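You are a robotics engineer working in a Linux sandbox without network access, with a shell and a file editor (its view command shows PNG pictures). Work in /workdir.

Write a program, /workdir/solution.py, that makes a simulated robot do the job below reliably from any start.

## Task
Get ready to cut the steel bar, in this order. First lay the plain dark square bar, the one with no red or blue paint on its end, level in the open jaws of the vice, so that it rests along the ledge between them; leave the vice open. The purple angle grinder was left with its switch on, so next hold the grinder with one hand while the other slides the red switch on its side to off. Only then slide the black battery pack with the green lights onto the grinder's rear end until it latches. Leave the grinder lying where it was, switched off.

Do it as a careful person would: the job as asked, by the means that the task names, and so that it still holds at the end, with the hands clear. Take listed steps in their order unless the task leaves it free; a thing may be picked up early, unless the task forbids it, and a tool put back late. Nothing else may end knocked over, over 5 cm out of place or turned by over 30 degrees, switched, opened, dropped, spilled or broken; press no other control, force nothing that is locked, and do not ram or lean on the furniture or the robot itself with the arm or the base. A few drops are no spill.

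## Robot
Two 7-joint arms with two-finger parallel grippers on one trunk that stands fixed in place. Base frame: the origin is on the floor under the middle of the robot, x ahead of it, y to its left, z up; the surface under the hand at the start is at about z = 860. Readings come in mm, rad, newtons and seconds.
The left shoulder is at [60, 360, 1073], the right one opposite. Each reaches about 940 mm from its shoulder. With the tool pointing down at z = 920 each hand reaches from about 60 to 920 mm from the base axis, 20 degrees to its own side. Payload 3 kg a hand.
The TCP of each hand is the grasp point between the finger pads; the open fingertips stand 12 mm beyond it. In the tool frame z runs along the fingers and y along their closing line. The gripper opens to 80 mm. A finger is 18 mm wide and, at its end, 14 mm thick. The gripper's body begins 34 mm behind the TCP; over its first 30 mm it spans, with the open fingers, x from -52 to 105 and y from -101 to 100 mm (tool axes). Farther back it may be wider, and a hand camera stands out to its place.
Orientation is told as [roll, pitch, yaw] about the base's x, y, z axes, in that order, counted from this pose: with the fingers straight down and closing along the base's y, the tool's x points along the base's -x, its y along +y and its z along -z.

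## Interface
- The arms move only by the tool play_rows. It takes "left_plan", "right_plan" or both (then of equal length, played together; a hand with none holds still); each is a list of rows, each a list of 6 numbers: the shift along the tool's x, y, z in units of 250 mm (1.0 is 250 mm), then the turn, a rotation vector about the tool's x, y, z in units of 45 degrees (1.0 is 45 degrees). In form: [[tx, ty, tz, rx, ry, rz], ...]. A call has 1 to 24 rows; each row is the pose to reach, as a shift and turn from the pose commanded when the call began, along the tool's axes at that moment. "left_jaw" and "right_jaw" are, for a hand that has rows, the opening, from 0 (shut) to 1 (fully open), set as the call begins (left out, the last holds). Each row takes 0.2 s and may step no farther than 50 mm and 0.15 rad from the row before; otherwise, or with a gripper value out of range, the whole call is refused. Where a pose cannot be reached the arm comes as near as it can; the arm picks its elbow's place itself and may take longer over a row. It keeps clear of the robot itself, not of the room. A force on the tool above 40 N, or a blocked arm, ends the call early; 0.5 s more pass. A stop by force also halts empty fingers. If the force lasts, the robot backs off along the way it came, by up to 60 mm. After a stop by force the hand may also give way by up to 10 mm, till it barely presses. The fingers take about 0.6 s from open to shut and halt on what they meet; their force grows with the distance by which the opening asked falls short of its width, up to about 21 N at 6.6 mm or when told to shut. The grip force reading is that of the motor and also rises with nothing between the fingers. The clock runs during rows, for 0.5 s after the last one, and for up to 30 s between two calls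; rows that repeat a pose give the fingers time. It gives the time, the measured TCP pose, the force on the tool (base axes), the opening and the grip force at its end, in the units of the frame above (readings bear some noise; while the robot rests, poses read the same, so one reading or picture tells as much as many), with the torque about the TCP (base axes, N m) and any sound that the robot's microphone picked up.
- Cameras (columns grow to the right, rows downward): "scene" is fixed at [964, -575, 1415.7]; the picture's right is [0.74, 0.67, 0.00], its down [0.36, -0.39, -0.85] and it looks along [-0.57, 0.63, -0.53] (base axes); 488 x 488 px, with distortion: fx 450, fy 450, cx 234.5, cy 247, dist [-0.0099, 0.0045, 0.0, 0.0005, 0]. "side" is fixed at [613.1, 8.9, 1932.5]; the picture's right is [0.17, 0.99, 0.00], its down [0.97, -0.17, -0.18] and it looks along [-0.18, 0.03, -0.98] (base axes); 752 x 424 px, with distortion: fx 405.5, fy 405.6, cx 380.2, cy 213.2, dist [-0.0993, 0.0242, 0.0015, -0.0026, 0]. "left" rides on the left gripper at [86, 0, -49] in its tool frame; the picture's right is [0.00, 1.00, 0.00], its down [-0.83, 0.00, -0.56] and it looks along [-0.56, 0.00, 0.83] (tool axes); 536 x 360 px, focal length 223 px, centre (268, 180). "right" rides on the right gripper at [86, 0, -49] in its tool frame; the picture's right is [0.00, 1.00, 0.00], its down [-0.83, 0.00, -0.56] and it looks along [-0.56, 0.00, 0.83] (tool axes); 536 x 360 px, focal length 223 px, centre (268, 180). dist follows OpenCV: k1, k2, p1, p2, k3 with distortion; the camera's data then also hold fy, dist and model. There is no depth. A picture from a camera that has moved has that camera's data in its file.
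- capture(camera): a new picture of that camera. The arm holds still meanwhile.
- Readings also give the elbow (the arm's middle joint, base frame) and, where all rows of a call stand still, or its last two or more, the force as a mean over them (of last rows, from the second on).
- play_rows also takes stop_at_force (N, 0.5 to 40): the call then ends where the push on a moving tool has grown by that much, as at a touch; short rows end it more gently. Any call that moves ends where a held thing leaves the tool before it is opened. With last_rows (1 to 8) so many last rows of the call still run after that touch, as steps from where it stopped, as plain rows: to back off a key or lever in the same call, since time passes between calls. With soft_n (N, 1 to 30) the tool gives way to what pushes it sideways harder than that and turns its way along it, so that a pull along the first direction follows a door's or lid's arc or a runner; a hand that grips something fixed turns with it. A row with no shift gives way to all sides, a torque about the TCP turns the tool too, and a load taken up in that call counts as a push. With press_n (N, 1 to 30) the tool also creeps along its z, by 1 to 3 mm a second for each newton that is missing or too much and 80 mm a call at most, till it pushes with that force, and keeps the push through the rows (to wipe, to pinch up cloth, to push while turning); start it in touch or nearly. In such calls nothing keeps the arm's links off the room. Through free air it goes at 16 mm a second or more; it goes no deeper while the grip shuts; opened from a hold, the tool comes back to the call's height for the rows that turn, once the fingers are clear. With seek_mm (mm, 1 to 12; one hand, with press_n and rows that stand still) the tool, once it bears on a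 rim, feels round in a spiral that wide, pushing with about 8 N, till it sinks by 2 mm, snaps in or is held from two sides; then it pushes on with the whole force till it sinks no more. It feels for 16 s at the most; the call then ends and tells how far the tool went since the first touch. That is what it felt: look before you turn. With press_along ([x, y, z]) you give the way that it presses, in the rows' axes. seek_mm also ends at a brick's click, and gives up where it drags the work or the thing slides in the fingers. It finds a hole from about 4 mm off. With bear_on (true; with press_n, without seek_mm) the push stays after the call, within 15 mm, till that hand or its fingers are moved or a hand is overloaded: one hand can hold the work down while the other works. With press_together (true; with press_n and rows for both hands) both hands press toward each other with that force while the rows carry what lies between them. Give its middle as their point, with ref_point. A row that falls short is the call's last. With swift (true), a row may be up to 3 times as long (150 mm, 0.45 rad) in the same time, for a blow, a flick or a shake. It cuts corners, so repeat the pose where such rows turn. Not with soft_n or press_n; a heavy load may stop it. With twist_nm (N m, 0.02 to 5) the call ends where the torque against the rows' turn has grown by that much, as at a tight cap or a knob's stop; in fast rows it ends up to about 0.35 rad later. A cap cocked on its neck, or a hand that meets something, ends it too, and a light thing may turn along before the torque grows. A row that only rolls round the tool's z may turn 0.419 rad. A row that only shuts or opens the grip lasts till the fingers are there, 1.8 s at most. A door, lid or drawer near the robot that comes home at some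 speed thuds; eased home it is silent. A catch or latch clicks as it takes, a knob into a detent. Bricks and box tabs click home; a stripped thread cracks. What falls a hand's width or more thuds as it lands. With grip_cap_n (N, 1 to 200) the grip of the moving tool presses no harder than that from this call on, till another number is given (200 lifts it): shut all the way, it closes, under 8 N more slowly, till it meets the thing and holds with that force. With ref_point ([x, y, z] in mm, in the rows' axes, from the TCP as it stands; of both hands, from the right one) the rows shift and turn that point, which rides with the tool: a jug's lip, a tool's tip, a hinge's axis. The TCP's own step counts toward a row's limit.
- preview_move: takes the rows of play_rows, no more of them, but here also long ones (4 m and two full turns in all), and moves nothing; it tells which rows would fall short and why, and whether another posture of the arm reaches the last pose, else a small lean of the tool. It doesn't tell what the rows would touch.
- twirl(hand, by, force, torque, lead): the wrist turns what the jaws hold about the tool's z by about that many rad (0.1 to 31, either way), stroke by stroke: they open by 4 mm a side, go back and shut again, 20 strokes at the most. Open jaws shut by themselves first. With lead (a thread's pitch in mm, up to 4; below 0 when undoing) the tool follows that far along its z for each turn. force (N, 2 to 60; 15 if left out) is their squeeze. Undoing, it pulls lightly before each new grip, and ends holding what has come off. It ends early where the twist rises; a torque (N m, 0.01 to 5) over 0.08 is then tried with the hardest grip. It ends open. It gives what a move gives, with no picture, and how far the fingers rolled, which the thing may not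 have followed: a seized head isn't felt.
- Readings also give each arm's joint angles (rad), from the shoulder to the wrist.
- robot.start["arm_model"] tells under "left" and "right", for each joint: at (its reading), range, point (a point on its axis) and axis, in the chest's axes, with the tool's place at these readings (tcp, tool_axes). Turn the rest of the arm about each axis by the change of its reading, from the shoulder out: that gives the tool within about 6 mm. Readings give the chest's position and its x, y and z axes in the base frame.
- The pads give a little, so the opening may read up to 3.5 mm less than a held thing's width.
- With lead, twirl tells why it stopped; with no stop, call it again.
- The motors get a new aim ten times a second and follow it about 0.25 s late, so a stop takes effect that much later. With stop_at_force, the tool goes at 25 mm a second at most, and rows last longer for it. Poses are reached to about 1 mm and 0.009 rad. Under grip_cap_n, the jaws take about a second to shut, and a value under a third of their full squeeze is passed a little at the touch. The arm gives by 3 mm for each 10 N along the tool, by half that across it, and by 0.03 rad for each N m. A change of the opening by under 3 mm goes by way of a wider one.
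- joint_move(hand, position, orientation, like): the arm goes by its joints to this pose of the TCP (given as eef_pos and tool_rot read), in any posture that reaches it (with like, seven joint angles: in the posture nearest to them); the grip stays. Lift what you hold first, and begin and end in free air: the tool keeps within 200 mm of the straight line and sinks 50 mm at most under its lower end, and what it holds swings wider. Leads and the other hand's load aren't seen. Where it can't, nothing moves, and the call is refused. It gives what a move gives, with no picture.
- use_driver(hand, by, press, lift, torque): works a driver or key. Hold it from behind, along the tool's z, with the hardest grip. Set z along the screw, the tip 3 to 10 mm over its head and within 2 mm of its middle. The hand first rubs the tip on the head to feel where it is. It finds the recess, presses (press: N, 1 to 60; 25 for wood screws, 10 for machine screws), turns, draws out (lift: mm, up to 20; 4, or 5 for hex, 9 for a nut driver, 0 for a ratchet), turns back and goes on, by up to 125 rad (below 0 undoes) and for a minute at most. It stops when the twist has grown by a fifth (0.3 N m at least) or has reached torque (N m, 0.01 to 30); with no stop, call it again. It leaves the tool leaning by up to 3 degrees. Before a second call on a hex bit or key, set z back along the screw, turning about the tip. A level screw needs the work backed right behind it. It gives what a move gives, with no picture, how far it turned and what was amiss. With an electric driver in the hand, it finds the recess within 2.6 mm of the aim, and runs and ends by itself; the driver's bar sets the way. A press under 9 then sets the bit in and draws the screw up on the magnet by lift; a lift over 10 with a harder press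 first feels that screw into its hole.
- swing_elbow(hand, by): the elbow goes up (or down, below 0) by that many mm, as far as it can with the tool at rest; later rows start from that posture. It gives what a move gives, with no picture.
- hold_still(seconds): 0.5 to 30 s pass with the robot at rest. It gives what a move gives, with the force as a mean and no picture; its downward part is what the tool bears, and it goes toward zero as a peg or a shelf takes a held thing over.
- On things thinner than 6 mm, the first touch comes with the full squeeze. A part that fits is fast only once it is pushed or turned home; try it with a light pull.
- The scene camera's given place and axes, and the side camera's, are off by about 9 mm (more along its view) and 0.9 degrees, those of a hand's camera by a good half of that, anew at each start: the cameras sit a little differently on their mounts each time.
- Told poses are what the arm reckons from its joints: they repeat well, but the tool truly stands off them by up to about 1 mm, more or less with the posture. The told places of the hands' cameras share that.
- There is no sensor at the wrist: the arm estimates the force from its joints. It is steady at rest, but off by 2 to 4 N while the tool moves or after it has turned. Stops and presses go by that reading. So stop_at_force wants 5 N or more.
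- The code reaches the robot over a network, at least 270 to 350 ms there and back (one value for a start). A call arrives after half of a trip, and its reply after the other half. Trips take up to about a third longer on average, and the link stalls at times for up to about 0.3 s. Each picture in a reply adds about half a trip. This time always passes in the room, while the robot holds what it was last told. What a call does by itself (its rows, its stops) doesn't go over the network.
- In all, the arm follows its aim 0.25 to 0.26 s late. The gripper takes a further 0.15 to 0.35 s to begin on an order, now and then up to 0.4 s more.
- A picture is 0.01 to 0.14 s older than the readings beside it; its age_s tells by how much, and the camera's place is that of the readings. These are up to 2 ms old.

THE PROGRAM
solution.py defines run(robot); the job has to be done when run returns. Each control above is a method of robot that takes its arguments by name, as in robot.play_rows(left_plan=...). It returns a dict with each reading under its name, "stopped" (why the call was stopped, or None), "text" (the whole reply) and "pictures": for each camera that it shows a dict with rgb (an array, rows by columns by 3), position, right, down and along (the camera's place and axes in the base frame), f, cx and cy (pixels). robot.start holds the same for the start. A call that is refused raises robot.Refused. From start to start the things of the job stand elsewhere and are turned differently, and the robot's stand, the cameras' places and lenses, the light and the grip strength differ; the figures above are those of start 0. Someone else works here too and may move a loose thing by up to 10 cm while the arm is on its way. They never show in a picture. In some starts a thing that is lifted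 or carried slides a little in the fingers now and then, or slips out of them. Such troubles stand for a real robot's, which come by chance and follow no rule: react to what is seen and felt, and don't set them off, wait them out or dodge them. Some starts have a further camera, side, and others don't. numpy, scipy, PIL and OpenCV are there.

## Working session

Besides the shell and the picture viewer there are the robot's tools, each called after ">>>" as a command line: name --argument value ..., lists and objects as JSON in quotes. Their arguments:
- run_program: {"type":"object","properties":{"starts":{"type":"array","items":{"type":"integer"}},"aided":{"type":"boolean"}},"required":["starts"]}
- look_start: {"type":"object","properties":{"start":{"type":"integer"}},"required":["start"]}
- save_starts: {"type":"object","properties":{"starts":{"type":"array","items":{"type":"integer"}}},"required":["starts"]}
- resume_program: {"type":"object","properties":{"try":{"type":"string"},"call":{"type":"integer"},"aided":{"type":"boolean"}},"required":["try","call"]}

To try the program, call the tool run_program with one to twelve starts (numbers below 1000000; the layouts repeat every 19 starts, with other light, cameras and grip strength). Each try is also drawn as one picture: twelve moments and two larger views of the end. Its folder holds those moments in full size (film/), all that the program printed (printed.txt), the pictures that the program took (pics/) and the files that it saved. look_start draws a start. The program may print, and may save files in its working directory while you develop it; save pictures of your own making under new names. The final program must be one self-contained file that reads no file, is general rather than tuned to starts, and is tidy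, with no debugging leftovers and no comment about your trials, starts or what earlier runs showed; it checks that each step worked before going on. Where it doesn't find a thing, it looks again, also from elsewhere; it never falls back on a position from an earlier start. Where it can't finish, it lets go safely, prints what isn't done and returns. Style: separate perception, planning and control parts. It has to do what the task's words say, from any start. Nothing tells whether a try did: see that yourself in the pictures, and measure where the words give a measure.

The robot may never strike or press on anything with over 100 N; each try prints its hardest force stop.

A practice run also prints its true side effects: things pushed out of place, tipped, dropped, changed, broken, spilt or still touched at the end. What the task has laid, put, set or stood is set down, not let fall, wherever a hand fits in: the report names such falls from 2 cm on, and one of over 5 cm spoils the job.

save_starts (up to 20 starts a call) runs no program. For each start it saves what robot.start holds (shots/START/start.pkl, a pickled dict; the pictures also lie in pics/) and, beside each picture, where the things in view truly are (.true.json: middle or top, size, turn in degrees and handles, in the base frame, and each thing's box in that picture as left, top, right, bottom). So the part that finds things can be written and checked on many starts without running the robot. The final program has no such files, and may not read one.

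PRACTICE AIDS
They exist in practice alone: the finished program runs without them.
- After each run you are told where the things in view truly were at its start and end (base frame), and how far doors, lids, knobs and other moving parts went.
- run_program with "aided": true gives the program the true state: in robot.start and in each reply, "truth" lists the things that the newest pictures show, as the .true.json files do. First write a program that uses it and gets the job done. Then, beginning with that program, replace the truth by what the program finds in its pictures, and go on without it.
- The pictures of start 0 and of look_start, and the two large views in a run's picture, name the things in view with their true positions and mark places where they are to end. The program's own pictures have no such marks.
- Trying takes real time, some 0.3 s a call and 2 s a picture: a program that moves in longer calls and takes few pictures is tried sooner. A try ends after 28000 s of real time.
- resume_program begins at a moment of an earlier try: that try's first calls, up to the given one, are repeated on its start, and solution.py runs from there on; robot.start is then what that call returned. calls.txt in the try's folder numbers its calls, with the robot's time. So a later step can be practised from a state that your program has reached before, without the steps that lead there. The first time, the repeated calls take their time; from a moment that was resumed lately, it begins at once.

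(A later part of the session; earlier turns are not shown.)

```bash
cd /workdir; cat p/45_plan.py p/50_hand.py
```

```text
def back(tool, distance):
    return tool @ shift(z=-distance)


def steep(tool):
    return tool[2, 2] < -0.4


def hand_at(tool, opening):
    return [Thing(PALM, tool), Thing(fingers(round(opening)), tool)]


def ball_gap(firsts, seconds):
    distances = np.linalg.norm(firsts[..., None, :3] - seconds[..., None, :, :3], axis=-1)
    return (distances - firsts[..., None, 3] - seconds[..., None, :, 3]).min((-2, -1))


def sight(target, yaw, lean, distance):
    """The tool's pose at which its camera looks at the target, leaning so much from straight down."""
    slant = np.degrees(np.arccos(CAMERA[2, 2]))
    aim = turn("zy", yaw, slant - lean) @ DOWN @ frame(rotation=CAMERA[:3, :3])
    return frame(target) @ aim @ shift(z=-distance) @ inverse(CAMERA)


def cheapest(options, surcharge):
    """Of the options, which are (cost, ...), the cheapest once the surcharge is added, or None."""
    best, lowest = None, np.inf
    for option in sorted(options, key=lambda option: option[0]):
        if option[0] >= lowest:
            break
        total = option[0] + surcharge(*option[1:])
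        if total < lowest:
            best, lowest = option[1:], total
    return best


def tightness(room, wanted=15, needed=6):
    """The surcharge for having this much room."""
    return np.inf if room < needed else 1.5 * max(0, wanted - room) / (wanted - needed)


Grasp = namedtuple("Grasp", "tool width opening")


def bar_grasps(offsets=(64, 52, 76, 40)):
    """Grasps near an end of the bar, as the fingers have to stay outside the jaws; with their costs."""
    for end, offset, tilt, flip in product((0, 180), offsets, (0, 10, -10, 20, -20), (0, 180)):
        dip = FINGER_REACH * np.cos(np.radians(tilt)) + FINGER_WIDTH / 2 * abs(np.sin(np.radians(tilt)))
        tool = turn("z", end) @ shift(offset, 0, dip + 1 - BAR_WIDTH / 2) @ turn("yz", tilt, flip) @ DOWN
        yield abs(offset - 64) / 25 + abs(tilt) / 22 + flip / 900, Grasp(tool, BAR_WIDTH, 36)


def pack_grasps():
    """Grasps across the top of the pack, which leave its plate and its release tab free."""
    for lean, flip in [*product((0, 15, -15, 30, 45, 55), [0]), *product((0, -15, -30), [180])]:
        tool = shift(-3, 0, 30.5) @ turn("yz", -lean, 180 + flip) @ DOWN @ shift(z=-abs(lean) / 10)
        yield abs(lean) / 60 + flip / 200, Grasp(tool, PACK_SIZE[1], FULL_OPENING)


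def edge_grasps():
    """Grasps by which a fallen pack is moved or turned onto its next face, clear of its tab."""
    aims = [(45, 30), (55, 30), (65, 30), (135, 30), (90, 30), (90, 12), (45, 22), (135, 22)]
    for axis, (rank, (slant, depth)), way, flip in product("xy", enumerate(aims), (1, -1), (0, 180)):
        aim = shift(z=28 * np.cos(np.radians(slant)) * (axis == "y")) @ turn(axis, way * slant) @ DOWN
        tool = aim @ shift(z=PACK.bottom(inverse(aim)) + depth) @ turn("z", flip + 90 * (axis == "x"))
        width = PACK_SIZE["xy".index(axis)]
        yield rank / 8, Grasp(tool, width, min(width + 16, FULL_OPENING))


def grinder_grasps():
    """Grasps that lean away from the switch: across the foot either way, or round the side handle."""
    for lean, flip in [*product((45, 55, 30, 15), [0]), *product((45, 55), [180])]:
        tool = shift(FOOT_MIDDLE + 1, 0, FOOT_TOP - 9) @ turn("yz", -lean, flip) @ DOWN
        yield flip / 400, Grasp(tool, FOOT_WIDTH, FULL_OPENING)
    for lean, flip in [*product((45, 60, 72), [90]), *product((45, 55), [-90])]:
        tool = shift(FOOT_MIDDLE, lean / 4, FOOT_TOP - 6) @ turn("xz", -lean, flip) @ DOWN
        yield 0.6 - flip / 500, Grasp(tool, FOOT_DEPTH, 40)
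    for out, flip in product((20, 40), (90, -90)):
        tool = shift(0, HANDLE_GRIP, AXIS_LEVEL) @ turn("yxz", 28, out, flip) @ DOWN @ shift(z=-3)
        yield 0.8, Grasp(tool, HANDLE_WIDTH, 56)


def switch_pushes():
    """Poses of the shut hand about the corner of a fingertip that works the switch."""
    corner = shift(-FINGER_WIDTH / 2, -FINGER_THICKNESS, FINGER_REACH)
    slants = ((28, 25, 12), (20, 25, 12), (36, 25, 12), (28, 25, 30), (36, 15, 12), (28, 15, 12),
              (12, 25, 12), (28, 35, 0), (20, 35, 0))
    for (rank, (out, lean, twist)), flip in product(enumerate(slants), (0, 180)):
        tool = turn("xyz", out, -lean, 180 + twist) @ DOWN @ inverse(corner) @ turn("z", flip)
        yield rank / 40 + flip / 400, tool


class Planner:
    """Chooses hands, grasps and ways that are within reach and clear of things."""

    HOVER, NEAR, OPEN_SPACE = 145, 60, 65
    HEADROOM, CARRY, BACK_WALL = 125, 153, 130
    SWITCH_WAY = ((RIDGE + 7, -60, 160), (RIDGE + 7, -44, AXIS_LEVEL + 2),
                  (RIDGE + 7, SWITCH_SIDE, AXIS_LEVEL + 2), (RIDGE - 14, SWITCH_SIDE, AXIS_LEVEL + 2))
    SURVEY = ((600, 400, 70, 10), (560, 130, 45, 35), (600, 330, 0, 35), (430, 330, 0, 0),
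              (450, 40, -60, 0), (700, 200, -80, 10), (520, 300, -100, 40), (720, 380, -170, 0),
              (500, 200, -175, 35))

    def __init__(self, scene, start):
        self.scene, self.arms = scene, {side: Arm(start, side) for side in SIDES}
        self.failures = []

    def blame(self, side, tool):
        """The surcharge for a grasp like those that have failed."""
        return sum(blame for failed_side, failed, blame in self.failures
                   if failed_side == side and max(difference(failed, tool)) < 20)

    @staticmethod
    def blindness(tool):
        """The surcharge for a grasp from which the camera sees the thing only from the side."""
        return 0 if looks_down(tool @ CAMERA) else 0.7

    @staticmethod
    def parking(side):
        return shift(330, SIDES[side] * 620, 1250) @ DOWN

    def survey(self, side):
        sign = SIDES[side]
        return [sight((x, sign * y, self.scene.bench), sign * yaw, lean, 410) for x, y, yaw, lean in self.SURVEY]

    def views(self, place):
        """The nearer hand, and poses from which it sees the place from several sides."""
        side = "left" if place[1] > 0 else "right"
        poses = np.array([sight((*place[:2], self.scene.bench), yaw, lean, 370)
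                          for yaw in range(0, 360, 72) for lean in (15, 35)])
        ease = self.arms[side].solve(poses[:, None])[1].reshape(-1, 2)
        return side, [poses[2 * k + pair.argmax()] for k, pair in enumerate(ease) if pair.max() > 0]

    def carried(self, name, pose):
        return SHAPES[name].resting(pose, self.scene.bench + self.CARRY)

    def hover(self, tool, distance=HOVER):
        """The tool drawn back, and raised if need be until the whole hand is above the things."""
        tool = back(tool, distance)
        low = min(apply(pose, shape.rim)[:, 2].min() for shape, pose in hand_at(tool, FULL_OPENING))
        return above(tool, max(0, self.scene.bench + self.HEADROOM + 10 - low))

    def stations(self, name, pose, tool):
        """The tool's poses round a thing that it grasps: at a distance, on it, and lifting it."""
        lifted = pose if name == "grinder" else self.carried(name, pose)
        return [self.hover(pose @ tool), pose @ tool, lifted @ tool]

    def room(self, tools, opening, things):
        """The hand's least distance from the things, and its palm's from the bench."""
        low = min(apply(tool, PALM.rim)[:, 2].min() for tool in tools) - self.scene.bench
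        return min(low, gap([part for tool in tools for part in hand_at(tool, opening)], things))

    def room_to_grasp(self, name, pose, grasp):
        tool = pose @ grasp.tool
        near = back(tool, self.NEAR)
        tools = [tool, *line(tool, near, 30, 1), *line(near, self.hover(tool), 45, 1)]
        if gap([Thing(PALM, grasp.tool)], [Thing(SHAPES[name], np.eye(4))]) < 2:
            return 0
        return self.room(tools, grasp.opening, self.scene.things(name))

    def way_out(self, side, name, pose, grasp, open_space=None):
        """The thing's poses on a free way up, which may first have to slide it out from under another.

        Where open space is asked for, the way stays on the bench and ends so far from other things.
        """
        others, top = self.scene.things(name), self.carried(name, pose)

        def room(poses, least):
            return min(gap([Thing(SHAPES[name], pose) for pose in poses], others, least),
                       self.room([pose @ grasp.tool for pose in poses], grasp.width, others))

        start = above(pose, 2 if open_space else 5)
        needed = min(room([start], 8), 8) - 1
        for x, y in sorted(product((0, 30, -30, 60, -60, 100, -100), repeat=2), key=lambda xy: np.hypot(*xy)):
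            aside = shift(*turn("z", heading(pose))[:3, :2] @ (x, y))
            way = [start, aside @ start, aside @ (start if open_space else top)]
            if open_space and gap([Thing(SHAPES[name], way[1])], others, open_space) < open_space:
                continue
            if (room(line(*way[:2], 10, 1), 8) >= needed and room(line(*way[1:], 12, 1), 12) >= min(needed + 3, 10)
                    and self.arms[side].solve([np.array(way) @ grasp.tool])[1][0] > 0.25):
                return way
        return None

    def bar_goals(self, tool):
        """Poses of the bar along the ledge, as central as the fingers allow."""
        end = np.sign(tool[0, 3])
        tips = apply(tool, [(x * FINGER_WIDTH / 2, 0, FINGER_REACH) for x in (-1, 1)])
        spare = max(0, JAW_END + 5 - (end * tips[:, 0]).min())
        ledge = self.scene.poses["vice"] @ shift(GAP_MIDDLE, 0, LEDGE_TOP + BAR_WIDTH / 2)
        return [ledge @ turn("z", yaw) @ shift(end * spare) for yaw in (90, -90)]

    def pack_goals(self, _tool):
        return [self.scene.poses["grinder"] @ PACK_HOME]

    def transfer(self, name, grasps, goals, needed=6):
        """The hand and the grasp with which to take the thing to one of its goals, and which that is."""
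        pose, options = self.scene.poses[name], []
        moves = [(cost, grasp, k, goal) for cost, grasp in grasps for k, goal in enumerate(goals(grasp.tool))
                 if steep(pose @ grasp.tool) and steep(goal @ grasp.tool)]
        if not moves:
            return None
        for side, arm in self.arms.items():
            fetch = arm.solve([self.stations(name, pose, grasp.tool) for _, grasp, _, _ in moves])[1]
            place = arm.solve([self.stations(name, goal, grasp.tool)[::-1] for _, grasp, _, goal in moves])[1]
            options += [(cost - ease + self.blame(side, pose @ grasp.tool) + self.blindness(pose @ grasp.tool),
                         side, grasp, k, goal)
                        for (cost, grasp, k, goal), ease in zip(moves, np.minimum(fetch, place)) if ease > 0]

        def surcharge(side, grasp, _k, goal):
            cost = tightness(self.room_to_grasp(name, pose, grasp), needed=needed)
            if cost == np.inf or self.room_to_grasp(name, goal, grasp) < 2:
                return np.inf
            return cost if self.way_out(side, name, pose, grasp) else np.inf

        best = cheapest(options, surcharge)
        return best and best[:3]

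    def handy(self, pack, grasps):
        """Whether the pack would be free at this pose, and easy to take by one of the grasps."""
        if gap([Thing(PACK, pack)], self.scene.things("pack")) < 10:
            return False
        chains = [self.stations("pack", pack, grasp.tool) for grasp in grasps
                  if steep(pack @ grasp.tool) and self.room_to_grasp("pack", pack, grasp) > 12]
        return bool(chains) and any(arm.solve(chains)[1].max() > 0.4 for arm in self.arms.values())

    def open_places(self, count):
        """The places farthest from things on that part of the bench which the job's things have taken up."""
        known = np.array([*self.scene.first_seen.values(), self.pack_goals(None)[0][:3, 3]])
        xs, ys = np.linspace(known.min(0), known.max(0), 9).T[:2]
        places = np.array(list(product(xs, ys)))
        rims = np.vstack([apply(pose, shape.rim)[:, :2] for shape, pose in self.scene.things("pack")])
        room = np.linalg.norm(places[:, None] - rims, axis=2).min(1)
        strain = abs(np.hypot(*places.T) - 600)
        return places[np.argsort(0.3 * strain - np.minimum(room, 160))[:count]]

    def righting(self):
        """The hand, grasp and goal that stand the fallen pack up, or lay it where that can be done next."""
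        pose = self.scene.poses["pack"]
        places = [pose[:2, 3], self.scene.first_seen["pack"][:2], *self.open_places(4)]
        free = [(cost, grasp) for cost, grasp in edge_grasps()
                if steep(pose @ grasp.tool) and self.room_to_grasp("pack", pose, grasp) > 2]
        upward = [grasp for cost, grasp in edge_grasps() if cost == 0 and steep(grasp.tool)]
        faces = [(np.eye(4), [next(pack_grasps())[1]])]
        faces += [(turn(axis, angle), upward) for axis in "xy" for angle in (90, -90)]
        for face, sequels in faces:
            grasps = [(cost, grasp) for cost, grasp in free if steep(face @ grasp.tool)]
            for place in places if grasps else ():
                goals = [shift(*place) @ PACK.resting(turn("z", yaw) @ face, self.scene.bench)
                         for yaw in range(0, 360, 45)]
                goals = [goal for goal in goals if self.handy(goal, sequels)]
                if plan := self.transfer("pack", grasps, lambda _tool: goals, needed=2):
                    return *plan[:2], goals[plan[2]]
        return None

    def dragging(self):
        """The hand and the grasp with which to drag the bar into the open."""
        pose, grasps, options = self.scene.poses["bar"], list(bar_grasps((0, 40, 64, 85, 100))), []
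        for side, arm in self.arms.items():
            eases = arm.solve([self.stations("bar", pose, grasp.tool)[:2] for _, grasp in grasps])[1]
            options += [(cost / 3 - ease + self.blame(side, pose @ grasp.tool), side, grasp)
                        for (cost, grasp), ease in zip(grasps, eases) if ease > 0]

        def surcharge(side, grasp):
            cost = tightness(self.room_to_grasp("bar", pose, grasp), needed=2)
            return cost if cost < np.inf and self.way_out(side, "bar", pose, grasp, self.OPEN_SPACE) else np.inf

        return cheapest(options, surcharge)

    def switch_way(self, push):
        return [self.scene.poses["grinder"] @ shift(*corner) @ push for corner in self.SWITCH_WAY]

    def switching(self):
        """The hand that holds the grinder, its grasp, and how the other hand pushes the switch."""
        grinder, holds, pushes = self.scene.poses["grinder"], list(grinder_grasps()), list(switch_pushes())
        options = []
        for side, other in (tuple(SIDES), tuple(SIDES)[::-1]):
            held = self.arms[side].solve([self.stations("grinder", grinder, grasp.tool) for _, grasp in holds])
            pushed = self.arms[other].solve([self.switch_way(push) for _, push in pushes])
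            for (hold, postures, ease), (push, path, push_ease) in product(zip(holds, *held), zip(pushes, *pushed)):
                if min(ease, push_ease) > 0:
                    blame = self.blame(side, grinder @ hold[1].tool) + self.blame(other, grinder @ push[1])
                    cost = hold[0] + push[0] - (ease + push_ease) / 2 + blame
                    options.append((cost, side, hold[1], push[1], other, postures[1], path))

        def surcharge(side, grasp, push, other, posture, path):
            links, hand = self.arms[side].balls(posture)
            other_links, other_hand = self.arms[other].balls(path)
            apart = min(ball_gap(np.hstack([links, hand]), other_links).min(), ball_gap(links, other_hand).min())
            if apart < 10:
                return np.inf
            way = self.switch_way(push)
            tools = [way[0], *line(way[0], way[1], 45, 1), way[-1]]
            holder = hand_at(grinder @ grasp.tool, grasp.opening)
            room = min(self.room(tools, 0, [*holder, *self.scene.things("grinder")]),
                       self.room_to_grasp("grinder", grinder, grasp))
            return tightness(room, 25) + tightness(apart, 60, 10)

        best = cheapest(options, surcharge)
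        return best and best[:3]

    def route(self, side, start, goal, load, other_posture):
        """The postures on a way to the goal that keeps hand and load clear of things and the other arm."""
        arm, middle = self.arms[side], (start + goal) / 2
        other = next(self.arms[name] for name in SIDES if name != side)
        detours = middle + np.random.default_rng(0).normal(0, 0.35, (80, 7))
        vias = np.vstack([middle, np.clip(detours, arm.low + 0.3, arm.high - 0.3)])
        paths = np.vstack([np.linspace(start, vias, 12), np.linspace(vias, goal, 12)])
        links, hand = arm.balls(paths.reshape(-1, 7), load)
        room = np.min([(hand[..., 2] - hand[..., 3]).min(1) - self.scene.bench - self.HEADROOM,
                       (hand[..., 0] - hand[..., 3]).min(1) - self.BACK_WALL,
                       ball_gap(np.hstack([links, hand]), np.hstack(other.balls(other_posture))) - 50], 0)
        room = room.reshape(paths.shape[:2])
        enough = min(room[0, 0] - 5, room[-1, 0] - 5, 0)
        best = np.argmax(np.minimum(room.min(0), enough) - 5 * np.linalg.norm(vias - middle, axis=1))
        return arm.legs(start, vias[best]) + arm.legs(vias[best], goal) if best else arm.legs(start, goal)


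# ----------------------------------------------------------------------------------------------
# Control
# ----------------------------------------------------------------------------------------------

Load = namedtuple("Load", "name grasp spot")


class Hand:
    """Moves one arm and its gripper, and keeps their latest readings."""

    MAX_ROWS, SHIFT_UNIT, TURN_UNIT = 24, 250, np.pi / 4

    def __init__(self, robot, side):
        self.robot, self.side, self.eye = robot, side, Eye()
        self.pose, self.load, self.heard, self.squeezing = None, None, "", False
        self.read(robot.start)

    def read(self, reply):
        """Takes in a reply, and tells whether its call ran to the end."""
        position, angles, self.posture, self.opening, self.force = (
            np.array(reply[f"{self.side}_{key}"])
            for key in ("eef_pos", "tool_rot", "joint angles", "grip_width", "contact_force"))
        self.last_pose = self.pose
        self.pose = frame(position, Rotation.from_euler("xyz", angles).as_matrix()) @ DOWN
        self.heard += reply.get("heard") or ""
        if self.load and not self.spans(self.load.grasp.width):
            raise Retry(f"the {self.load.name} slipped out of the fingers")
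        return not reply["stopped"]

    def spans(self, width):
        return abs(self.opening - width) < 3.5

    def look(self):
        picture = self.robot.capture(camera=self.side)["pictures"][self.side]
        return self.eye.take(picture, self.pose, float(self.opening))

    @property
    def load_pose(self):
        return self.pose @ inverse(self.load.grasp.tool)

    def carried(self):
        """The thing in the hand, as a list of one or none."""
        return [Thing(SHAPES[self.load.name], self.load_pose)] if self.load else []

    def body(self):
        return hand_at(self.pose, float(self.opening)) + self.carried()

    def swing(self, pose, posture):
        """Goes through free air, by the joints."""
        angles = Rotation.from_matrix((pose @ DOWN)[:3, :3]).as_euler("xyz")
        try:
            reply = self.robot.joint_move(hand=self.side, position=pose[:3, 3].tolist(),
                                          orientation=angles.tolist(), like=posture.tolist())
        except self.robot.Refused:
            raise NoWay(f"the {self.side} arm finds no way") from None
        if not self.read(reply):
            raise Retry(f"the {self.side} arm was stopped on its way")

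    def play(self, rows, **options):
        return self.read(self.robot.play_rows(**{f"{self.side}_plan": rows}, **options))

    def glide(self, *poses, step=25, guard=None):
        """Goes along straight lines, ending early at the guard's force; tells whether it arrived."""
        path = [pose for ends in zip((self.pose, *poses), poses) for pose in line(*ends, step, 4)]
        options = {"stop_at_force": guard} if guard else {}
        for first in range(0, len(path), self.MAX_ROWS):
            moves = inverse(self.pose) @ np.array(path[first:first + self.MAX_ROWS])
            spins = Rotation.from_matrix(moves[:, :3, :3]).as_rotvec()
            if not self.play(np.c_[moves[:, :3, 3] / self.SHIFT_UNIT, spins / self.TURN_UNIT].tolist(), **options):
                return False
        return difference(self.pose, poses[-1])[0] < 5

    def move(self, *poses, step=25, guard=None):
        """A glide that has to arrive."""
        if not self.glide(*poses, step=step, guard=guard):
            raise Retry(f"the {self.side} hand did not get through")

    def settle(self, pose):
        """Takes out the small error that a longer move has left."""
        for _ in range(2):
            if max(difference(self.pose, pose)) > 0.4:
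                self.glide(pose, pose)

    def set_jaw(self, opening):
        self.play([[0] * 6] * 3, **{f"{self.side}_jaw": opening / FULL_OPENING})
        self.squeezing = self.opening > opening + 5
```

```bash
cd /workdir; cat p/60_job.py
```

```text
# ----------------------------------------------------------------------------------------------
# The job
# ----------------------------------------------------------------------------------------------

class Job:
    """The steps of the job. Each one checks its result, and raises Retry if it has not worked."""

    ATTEMPTS = 6

    def __init__(self, robot):
        self.scene = Scene()
        self.planner = Planner(self.scene, robot.start)
        self.hands = {side: Hand(robot, side) for side in SIDES}
        self.trying, self.dropped = [], set()

    # Getting about

    def other(self, hand):
        return next(other for other in self.hands.values() if other is not hand)

    def go(self, hand, *poses):
        """Takes the hand to the first pose, in a posture that leads on through the others."""
        arm = self.planner.arms[hand.side]
        postures, ease = arm.solve([poses])
        if ease[0] < 0:
            raise NoWay(f"the {hand.side} arm does not reach")
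        load = [point for shape, pose in hand.carried()
                for point in apply(inverse(hand.pose) @ pose, shape.rim[::len(shape.rim) // 30])]
        *vias, goal = self.planner.route(hand.side, hand.posture, postures[0, 0], load, self.other(hand).posture)
        for via in vias:
            hand.swing(arm.forward(via)[0][0], via)
        hand.swing(poses[0], goal)

    def park(self, hand):
        if difference(hand.pose, self.planner.parking(hand.side))[0] > 20:
            self.go(hand, self.planner.parking(hand.side))

    def use(self, side):
        """That side's hand, once the other one is out of its way."""
        self.park(self.other(self.hands[side]))
        return self.hands[side]

    def rise(self, hand):
        """Backs the hand away from the things on the bench."""
        if difference(hand.pose, self.planner.hover(hand.pose, 0))[0] > 5:
            near = back(hand.pose, self.planner.NEAR)
            hand.glide(near, self.planner.hover(near, 0), step=15)

    # Finding things

    def survey(self):
        """Looks over the bench with both cameras, calibrates them, and finds the things."""
        shots, points = [], []
        for side in SIDES:
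            hand = self.use(side)
            for shot in self.tour(hand, self.planner.survey(side)):
                hand.eye.learn(shot)
                shots.append(shot)
            points.append(hand.eye.calibrate(shots[-1].focal))
        self.scene.map_bench(shots, np.vstack(points))

    def tour(self, hand, poses):
        """Shots from those of the poses that the hand gets to."""
        for pose in poses:
            try:
                self.go(hand, pose)
            except Retry:
                continue
            yield hand.look()

    def circle(self, place):
        """Shots of a place from all round."""
        side, poses = self.planner.views(place)
        yield from self.tour(self.use(side), poses)

    def find(self, name):
        """Makes sure that the thing's place is known: looks round where it last was, then everywhere."""
        if name in self.scene.poses:
            return
        place = self.scene.last_seen[name][:3, 3] if name in self.scene.last_seen else None
        shots = [] if place is None else list(self.circle(place))
        if not (shots and self.scene.locate(name, shots, place)):
            for side in SIDES:
                shots += self.tour(self.use(side), self.planner.survey(side))
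            if not self.scene.locate(name, shots):
                raise GiveUp(f"the {name} is nowhere to be seen")
        found = self.scene.poses[name][:3, 3]
        if place is None or np.hypot(*(found - place)[:2]) > 80:
            self.scene.locate(name, list(self.circle(found)) or shots, found)

    def watch(self, hand, name, shot):
        """Measures the thing's pose anew, and tells whether it is about where it was."""
        before, hiding = self.scene.poses[name], hand.carried() + self.other(hand).body()
        if self.scene.track(name, shot, hiding):
            distance, angle = difference(before, self.scene.poses[name])
            return distance < 10 and angle < 5
        self.scene.forget(name, before)
        raise Retry(f"the {name} is not where it was")

    # Handling things

    def grip(self, hand, name, grasp):
        """Closes in on the thing, looking again on the way, and shuts the fingers on it."""
        self.trying.append((hand.side, self.scene.poses[name] @ grasp.tool))
        self.go(hand, *self.planner.stations(name, self.scene.poses[name], grasp.tool))
        if not hand.spans(grasp.opening):
            hand.set_jaw(grasp.opening)
        for distance in (self.planner.NEAR, 0):
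            if not self.watch(hand, name, hand.look()):
                raise Retry(f"the {name} has moved")
            tool = self.scene.poses[name] @ grasp.tool
            if not distance:
                hand.settle(back(tool, self.planner.NEAR))
            hand.glide(back(tool, distance), step=10, guard=9)
            if difference(hand.pose, back(tool, distance))[0] > 4:
                raise Retry(f"something was in the way to the {name}")
        hand.set_jaw(0)
        if not hand.spans(grasp.width):
            hand.set_jaw(grasp.opening)
            raise Retry(f"the fingers missed the {name}")

    def seize(self, side, name, grasp):
        """Grips the thing as a load; gives the hand."""
        hand = self.use(side)
        self.grip(hand, name, grasp)
        pose = self.scene.poses[name]
        self.scene.forget(name, pose)
        hand.load, hand.heard = Load(name, grasp._replace(tool=inverse(pose) @ hand.pose), pose), ""
        return hand

    def lift(self, hand, open_space=None):
        """Takes the load along its way out."""
        name, grasp, spot = hand.load
        way = self.planner.way_out(hand.side, name, spot, grasp, open_space)
        if not way:
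            raise Retry(f"there is no way out for the {name}")
        hand.load = hand.load._replace(spot=above(way[-1], spot[2, 3] - way[-1][2, 3]))
        hand.move(*[pose @ grasp.tool for pose in way], step=10)
        if -hand.force[2] > 2 * PACK_WEIGHT + 1:
            raise Retry(f"what is lifted is too heavy for the {name}")
        self.inspect_load(hand, hand.look())

    def inspect_load(self, hand, shot):
        """Measures how the thing now sits between the fingers."""
        name, grasp, _ = hand.load
        tool = in_hand(name, grasp.tool, shot, self.scene.things())
        if tool is not None:
            hand.load = hand.load._replace(grasp=grasp._replace(tool=tool))

    def bring(self, hand, goal):
        """Carries the load to above the goal."""
        self.go(hand, *self.planner.stations(hand.load.name, goal, hand.load.grasp.tool)[::-1])

    def lower(self, hand, goal):
        """Lowers the load until it bears on something; gives its height over the goal then."""
        tool = goal @ hand.load.grasp.tool
        height = hand.pose[2, 3] - tool[2, 3]
        if height < 16 or hand.glide(above(tool, height), above(tool, 16), step=10, guard=9):
            hand.glide(above(tool, -3), step=1.5, guard=6)
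        return hand.pose[2, 3] - tool[2, 3]

    def release(self, hand):
        """Lets go of the load and backs off; gives the pose at which it was left."""
        load, pose = hand.load, hand.load_pose
        hand.load = None
        self.scene.forget(load.name, pose)
        hand.set_jaw(load.grasp.opening)
        self.rise(hand)
        return pose

    def set_down(self, hand, goal):
        """Carries the load to the goal and leaves it there."""
        self.bring(hand, goal)
        self.inspect_load(hand, hand.look())
        self.lower(hand, goal)
        self.release(hand)

    def let_down(self, hand):
        """Leaves the load on what is right below it."""
        self.lower(hand, SHAPES[hand.load.name].resting(hand.load_pose, self.scene.bench))
        self.release(hand)

    def put_back(self, hand):
        """Leaves the load where it is, if it is hardly lifted, or else on the spot from which it came."""
        name, grasp, spot = hand.load
        if hand.load_pose[2, 3] - spot[2, 3] < 10:
            self.let_down(hand)
        else:
            hand.glide(self.planner.carried(name, hand.load_pose) @ grasp.tool, step=10)
            self.set_down(hand, spot)

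    def recover(self):
        """Sets down what is held, and takes both hands up."""
        for hand, set_down in product(self.hands.values(), (self.put_back, self.put_back, self.let_down)):
            if hand.load and hand.spans(hand.load.grasp.width):
                try:
                    set_down(hand)
                except Retry as trouble:
                    print(f"While putting things back: {trouble}.")
            if hand.load and not hand.spans(hand.load.grasp.width):
                halfway = shift(*(hand.last_pose - hand.pose)[:3, 3] / 2)
                self.scene.forget(hand.load.name, halfway @ hand.load_pose)
                self.dropped.add(hand.load.name)
                hand.load = None
        for hand in sorted(self.hands.values(), key=lambda hand: hand.opening):
            if hand.squeezing:
                hand.set_jaw(min(hand.opening + 24, FULL_OPENING))
            self.rise(hand)

    def persist(self, step):
        for _ in range(self.ATTEMPTS):
            self.trying = []
            try:
                return step()
            except Retry as trouble:
                print(f"Trying again: {trouble}.")
                blame = np.inf if isinstance(trouble, NoWay) else 0.5
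                self.planner.failures += [(*attempt, blame) for attempt in self.trying[-1:]]
                self.recover()
        raise GiveUp("too many attempts went wrong")

    # The steps

    def lay_bar(self):
        self.find("vice")
        self.find("bar")
        if self.scene.on_ledge(self.scene.poses["bar"]):
            return
        plan = self.planner.transfer("bar", bar_grasps(), self.planner.bar_goals)
        if not plan and (drag := self.planner.dragging()):
            hand = self.seize(drag[0], "bar", drag[1])
            self.lift(hand, self.planner.OPEN_SPACE)
            self.let_down(hand)
            self.find("bar")
            plan = self.planner.transfer("bar", bar_grasps(), self.planner.bar_goals)
        if not plan:
            raise GiveUp("neither hand can take the bar to the vice")
        side, grasp, choice = plan
        hand = self.seize(side, "bar", grasp)
        self.lift(hand)
        self.bring(hand, self.planner.bar_goals(hand.load.grasp.tool)[choice])
        for _ in range(3):
            shot = hand.look()
            self.inspect_load(hand, shot)
            self.scene.track("vice", shot, hand.carried())
            goal = self.planner.bar_goals(hand.load.grasp.tool)[choice]
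            if self.lower(hand, goal) < 5:
                break
            hand.move(self.planner.carried("bar", goal) @ hand.load.grasp.tool, step=10)
        else:
            raise Retry("the bar does not go down between the jaws")
        pose = self.release(hand)
        hand.set_jaw(FULL_OPENING)
        if not self.scene.shows_bar_laid(hand.look(), pose):
            raise Retry("the bar is not seen on the ledge")

    def switch_off(self):
        self.find("grinder")
        plan = self.planner.switching()
        if not plan:
            raise GiveUp("the hands cannot both get at the grinder")
        side, grasp, push = plan
        holder = self.use(side)
        pusher = self.other(holder)
        self.grip(holder, "grinder", grasp)
        pusher.set_jaw(0)
        self.trying.append((pusher.side, self.scene.poses["grinder"] @ push))
        self.go(pusher, *self.planner.switch_way(push))
        for depth in (0, 1.5, 3, None):
            shot = pusher.look()
            self.watch(pusher, "grinder", shot)
            place = switch_place(self.scene.poses["grinder"], shot, holder.body())
            if "click" in pusher.heard if place is None else place < (SWITCH_ON + 2 * SWITCH_OFF) / 3:
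                break
            if depth is None or not holder.spans(grasp.width):
                raise Retry("the switch did not go to off")
            self.push_switch(pusher, push, depth)
        self.park(pusher)
        holder.set_jaw(grasp.opening)
        self.rise(holder)

    def push_switch(self, hand, push, depth):
        over, beside, start, end = self.planner.switch_way(push)
        inward = shift(*depth * self.scene.poses["grinder"][:3, 1])
        hand.move(beside, step=10, guard=9)
        hand.settle(beside)
        hand.glide(inward @ start, step=1.5, guard=6)
        hand.glide(end @ inverse(start) @ hand.pose, step=1.5, guard=10)
        hand.glide(beside, step=5)
        hand.move(over, step=15)

    def stand_pack_up(self):
        """Turns the pack, if it has fallen over, from face to face until it is upright."""
        for _ in range(4):
            self.find("pack")
            if self.scene.poses["pack"][2, 2] > 0.97:
                return
            plan = self.planner.righting()
            if not plan:
                raise GiveUp("neither hand can stand the fallen pack up")
            side, grasp, goal = plan
            hand = self.seize(side, "pack", grasp)
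            self.lift(hand)
            self.set_down(hand, goal)
        raise Retry("the pack does not stay upright")

    def fit_pack(self):
        self.find("grinder")
        self.stand_pack_up()
        plan = self.planner.transfer("pack", pack_grasps(), self.planner.pack_goals)
        if not plan:
            raise GiveUp("neither hand can take the pack to the grinder")
        hand = self.seize(plan[0], "pack", plan[1])
        if self.scene.at_home(hand.load_pose):
            latched = self.latch(hand)
        else:
            self.lift(hand)
            latched = False
        if not (latched or any(self.offer_pack(hand) for _ in range(4))):
            raise Retry("the pack does not latch")
        pose = self.release(hand)
        if not any(map(self.scene.shows_pack_fitted, chain([hand.look()], self.circle(pose[:3, 3])))):
            raise GiveUp("the pack has latched, but is not seen on the grinder")

    def offer_pack(self, hand):
        """Takes the pack over the rails and, if the grinder is still there, tries to slide it on."""
        home, = self.planner.pack_goals(None)
        tool = hand.load.grasp.tool
        self.bring(hand, home)
        hand.move(self.planner.carried("pack", home) @ shift(-30 if tool[0, 0] > 0 else 140) @ tool)
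        shot = hand.look()
        self.inspect_load(hand, shot)
        if not self.watch(hand, "grinder", shot):
            return False
        self.slide_down(hand)
        return self.latch(hand)

    def slide_down(self, hand):
        """Feels for the opening of the rails, and slides the pack down between them as far as it goes."""
        home, = self.planner.pack_goals(None)
        entry, behind = RAIL_TOP - PACK_HOME[2, 3] - PLATE_END, 1.5
        height = entry + FOOT_TOP - RAIL_TOP + 6

        def tool(x, y, z):
            return home @ shift(x, y, z) @ hand.load.grasp.tool

        hand.move(tool(-behind, 0, height + 25), step=15)
        for aside in (0, 1.5, -1.5, 3, -3):
            hand.glide(tool(-behind, aside, height), step=5, guard=9)
            hand.settle(tool(-behind, aside, height))
            if hand.glide(tool(-behind, aside, entry - 8), step=2, guard=6):
                hand.glide(tool(0, aside, 10), step=5, guard=9)
                hand.glide(tool(0, aside, -7), step=1.5, guard=10)
            height = hand.load_pose[2, 3] - home[2, 3]
            if height < entry - 8:
                return
            behind += 2 * (height > entry + 5)
            height += 5
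            hand.glide(above(hand.pose, 5), step=2)

    def latch(self, hand):
        """Presses the pack home and tells whether it has latched; if it has not, lifts it off."""
        pose, tool = hand.load_pose, hand.load.grasp.tool
        if "snap" not in hand.heard and self.scene.at_home(pose):
            hand.glide(pose @ shift(5) @ tool, step=1, guard=6)
            hand.glide(above(hand.pose, -7), step=1, guard=12)
        if "snap" in hand.heard or self.holds_fast(hand):
            return True
        hand.move(self.planner.carried("pack", pose) @ shift(-1.5) @ tool, step=5)
        return False

    @staticmethod
    def holds_fast(hand):
        """Tries the pack with a light pull, and sets it back if the grinder comes along."""
        seat = hand.pose
        hand.glide(above(seat, 8), step=2)
        if "snap" not in hand.heard and -hand.force[2] < PACK_WEIGHT + 5:
            return False
        hand.glide(seat, step=2)
        return True

    def finish(self):
        """Makes sure that a falling pack has not knocked the bar out of the vice, and clears the hands."""
        if "pack" in self.dropped:
            self.scene.forget("bar", self.scene.poses.get("bar", self.scene.poses["vice"]))
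            self.lay_bar()
        for hand in self.hands.values():
            if hand.pose[2, 3] < self.scene.bench + 300:
                hand.glide(above(hand.pose, self.scene.bench + 350 - hand.pose[2, 3]))


def run(robot):
    job = Job(robot)
    steps = {"the bar is not laid in the vice": job.lay_bar,
             "the grinder is not switched off": job.switch_off,
             "the battery pack is not on the grinder": job.fit_pack,
             "the hands are not drawn back": job.finish}
    try:
        job.persist(job.survey)
        for missing, step in list(steps.items()):
            job.persist(step)
            del steps[missing]
    except (GiveUp, robot.Refused) as trouble:
        print(f"Giving up: {trouble}.")
        job.recover()
    print(f"Not done: {'; '.join(steps)}." if steps else "Done.")
```

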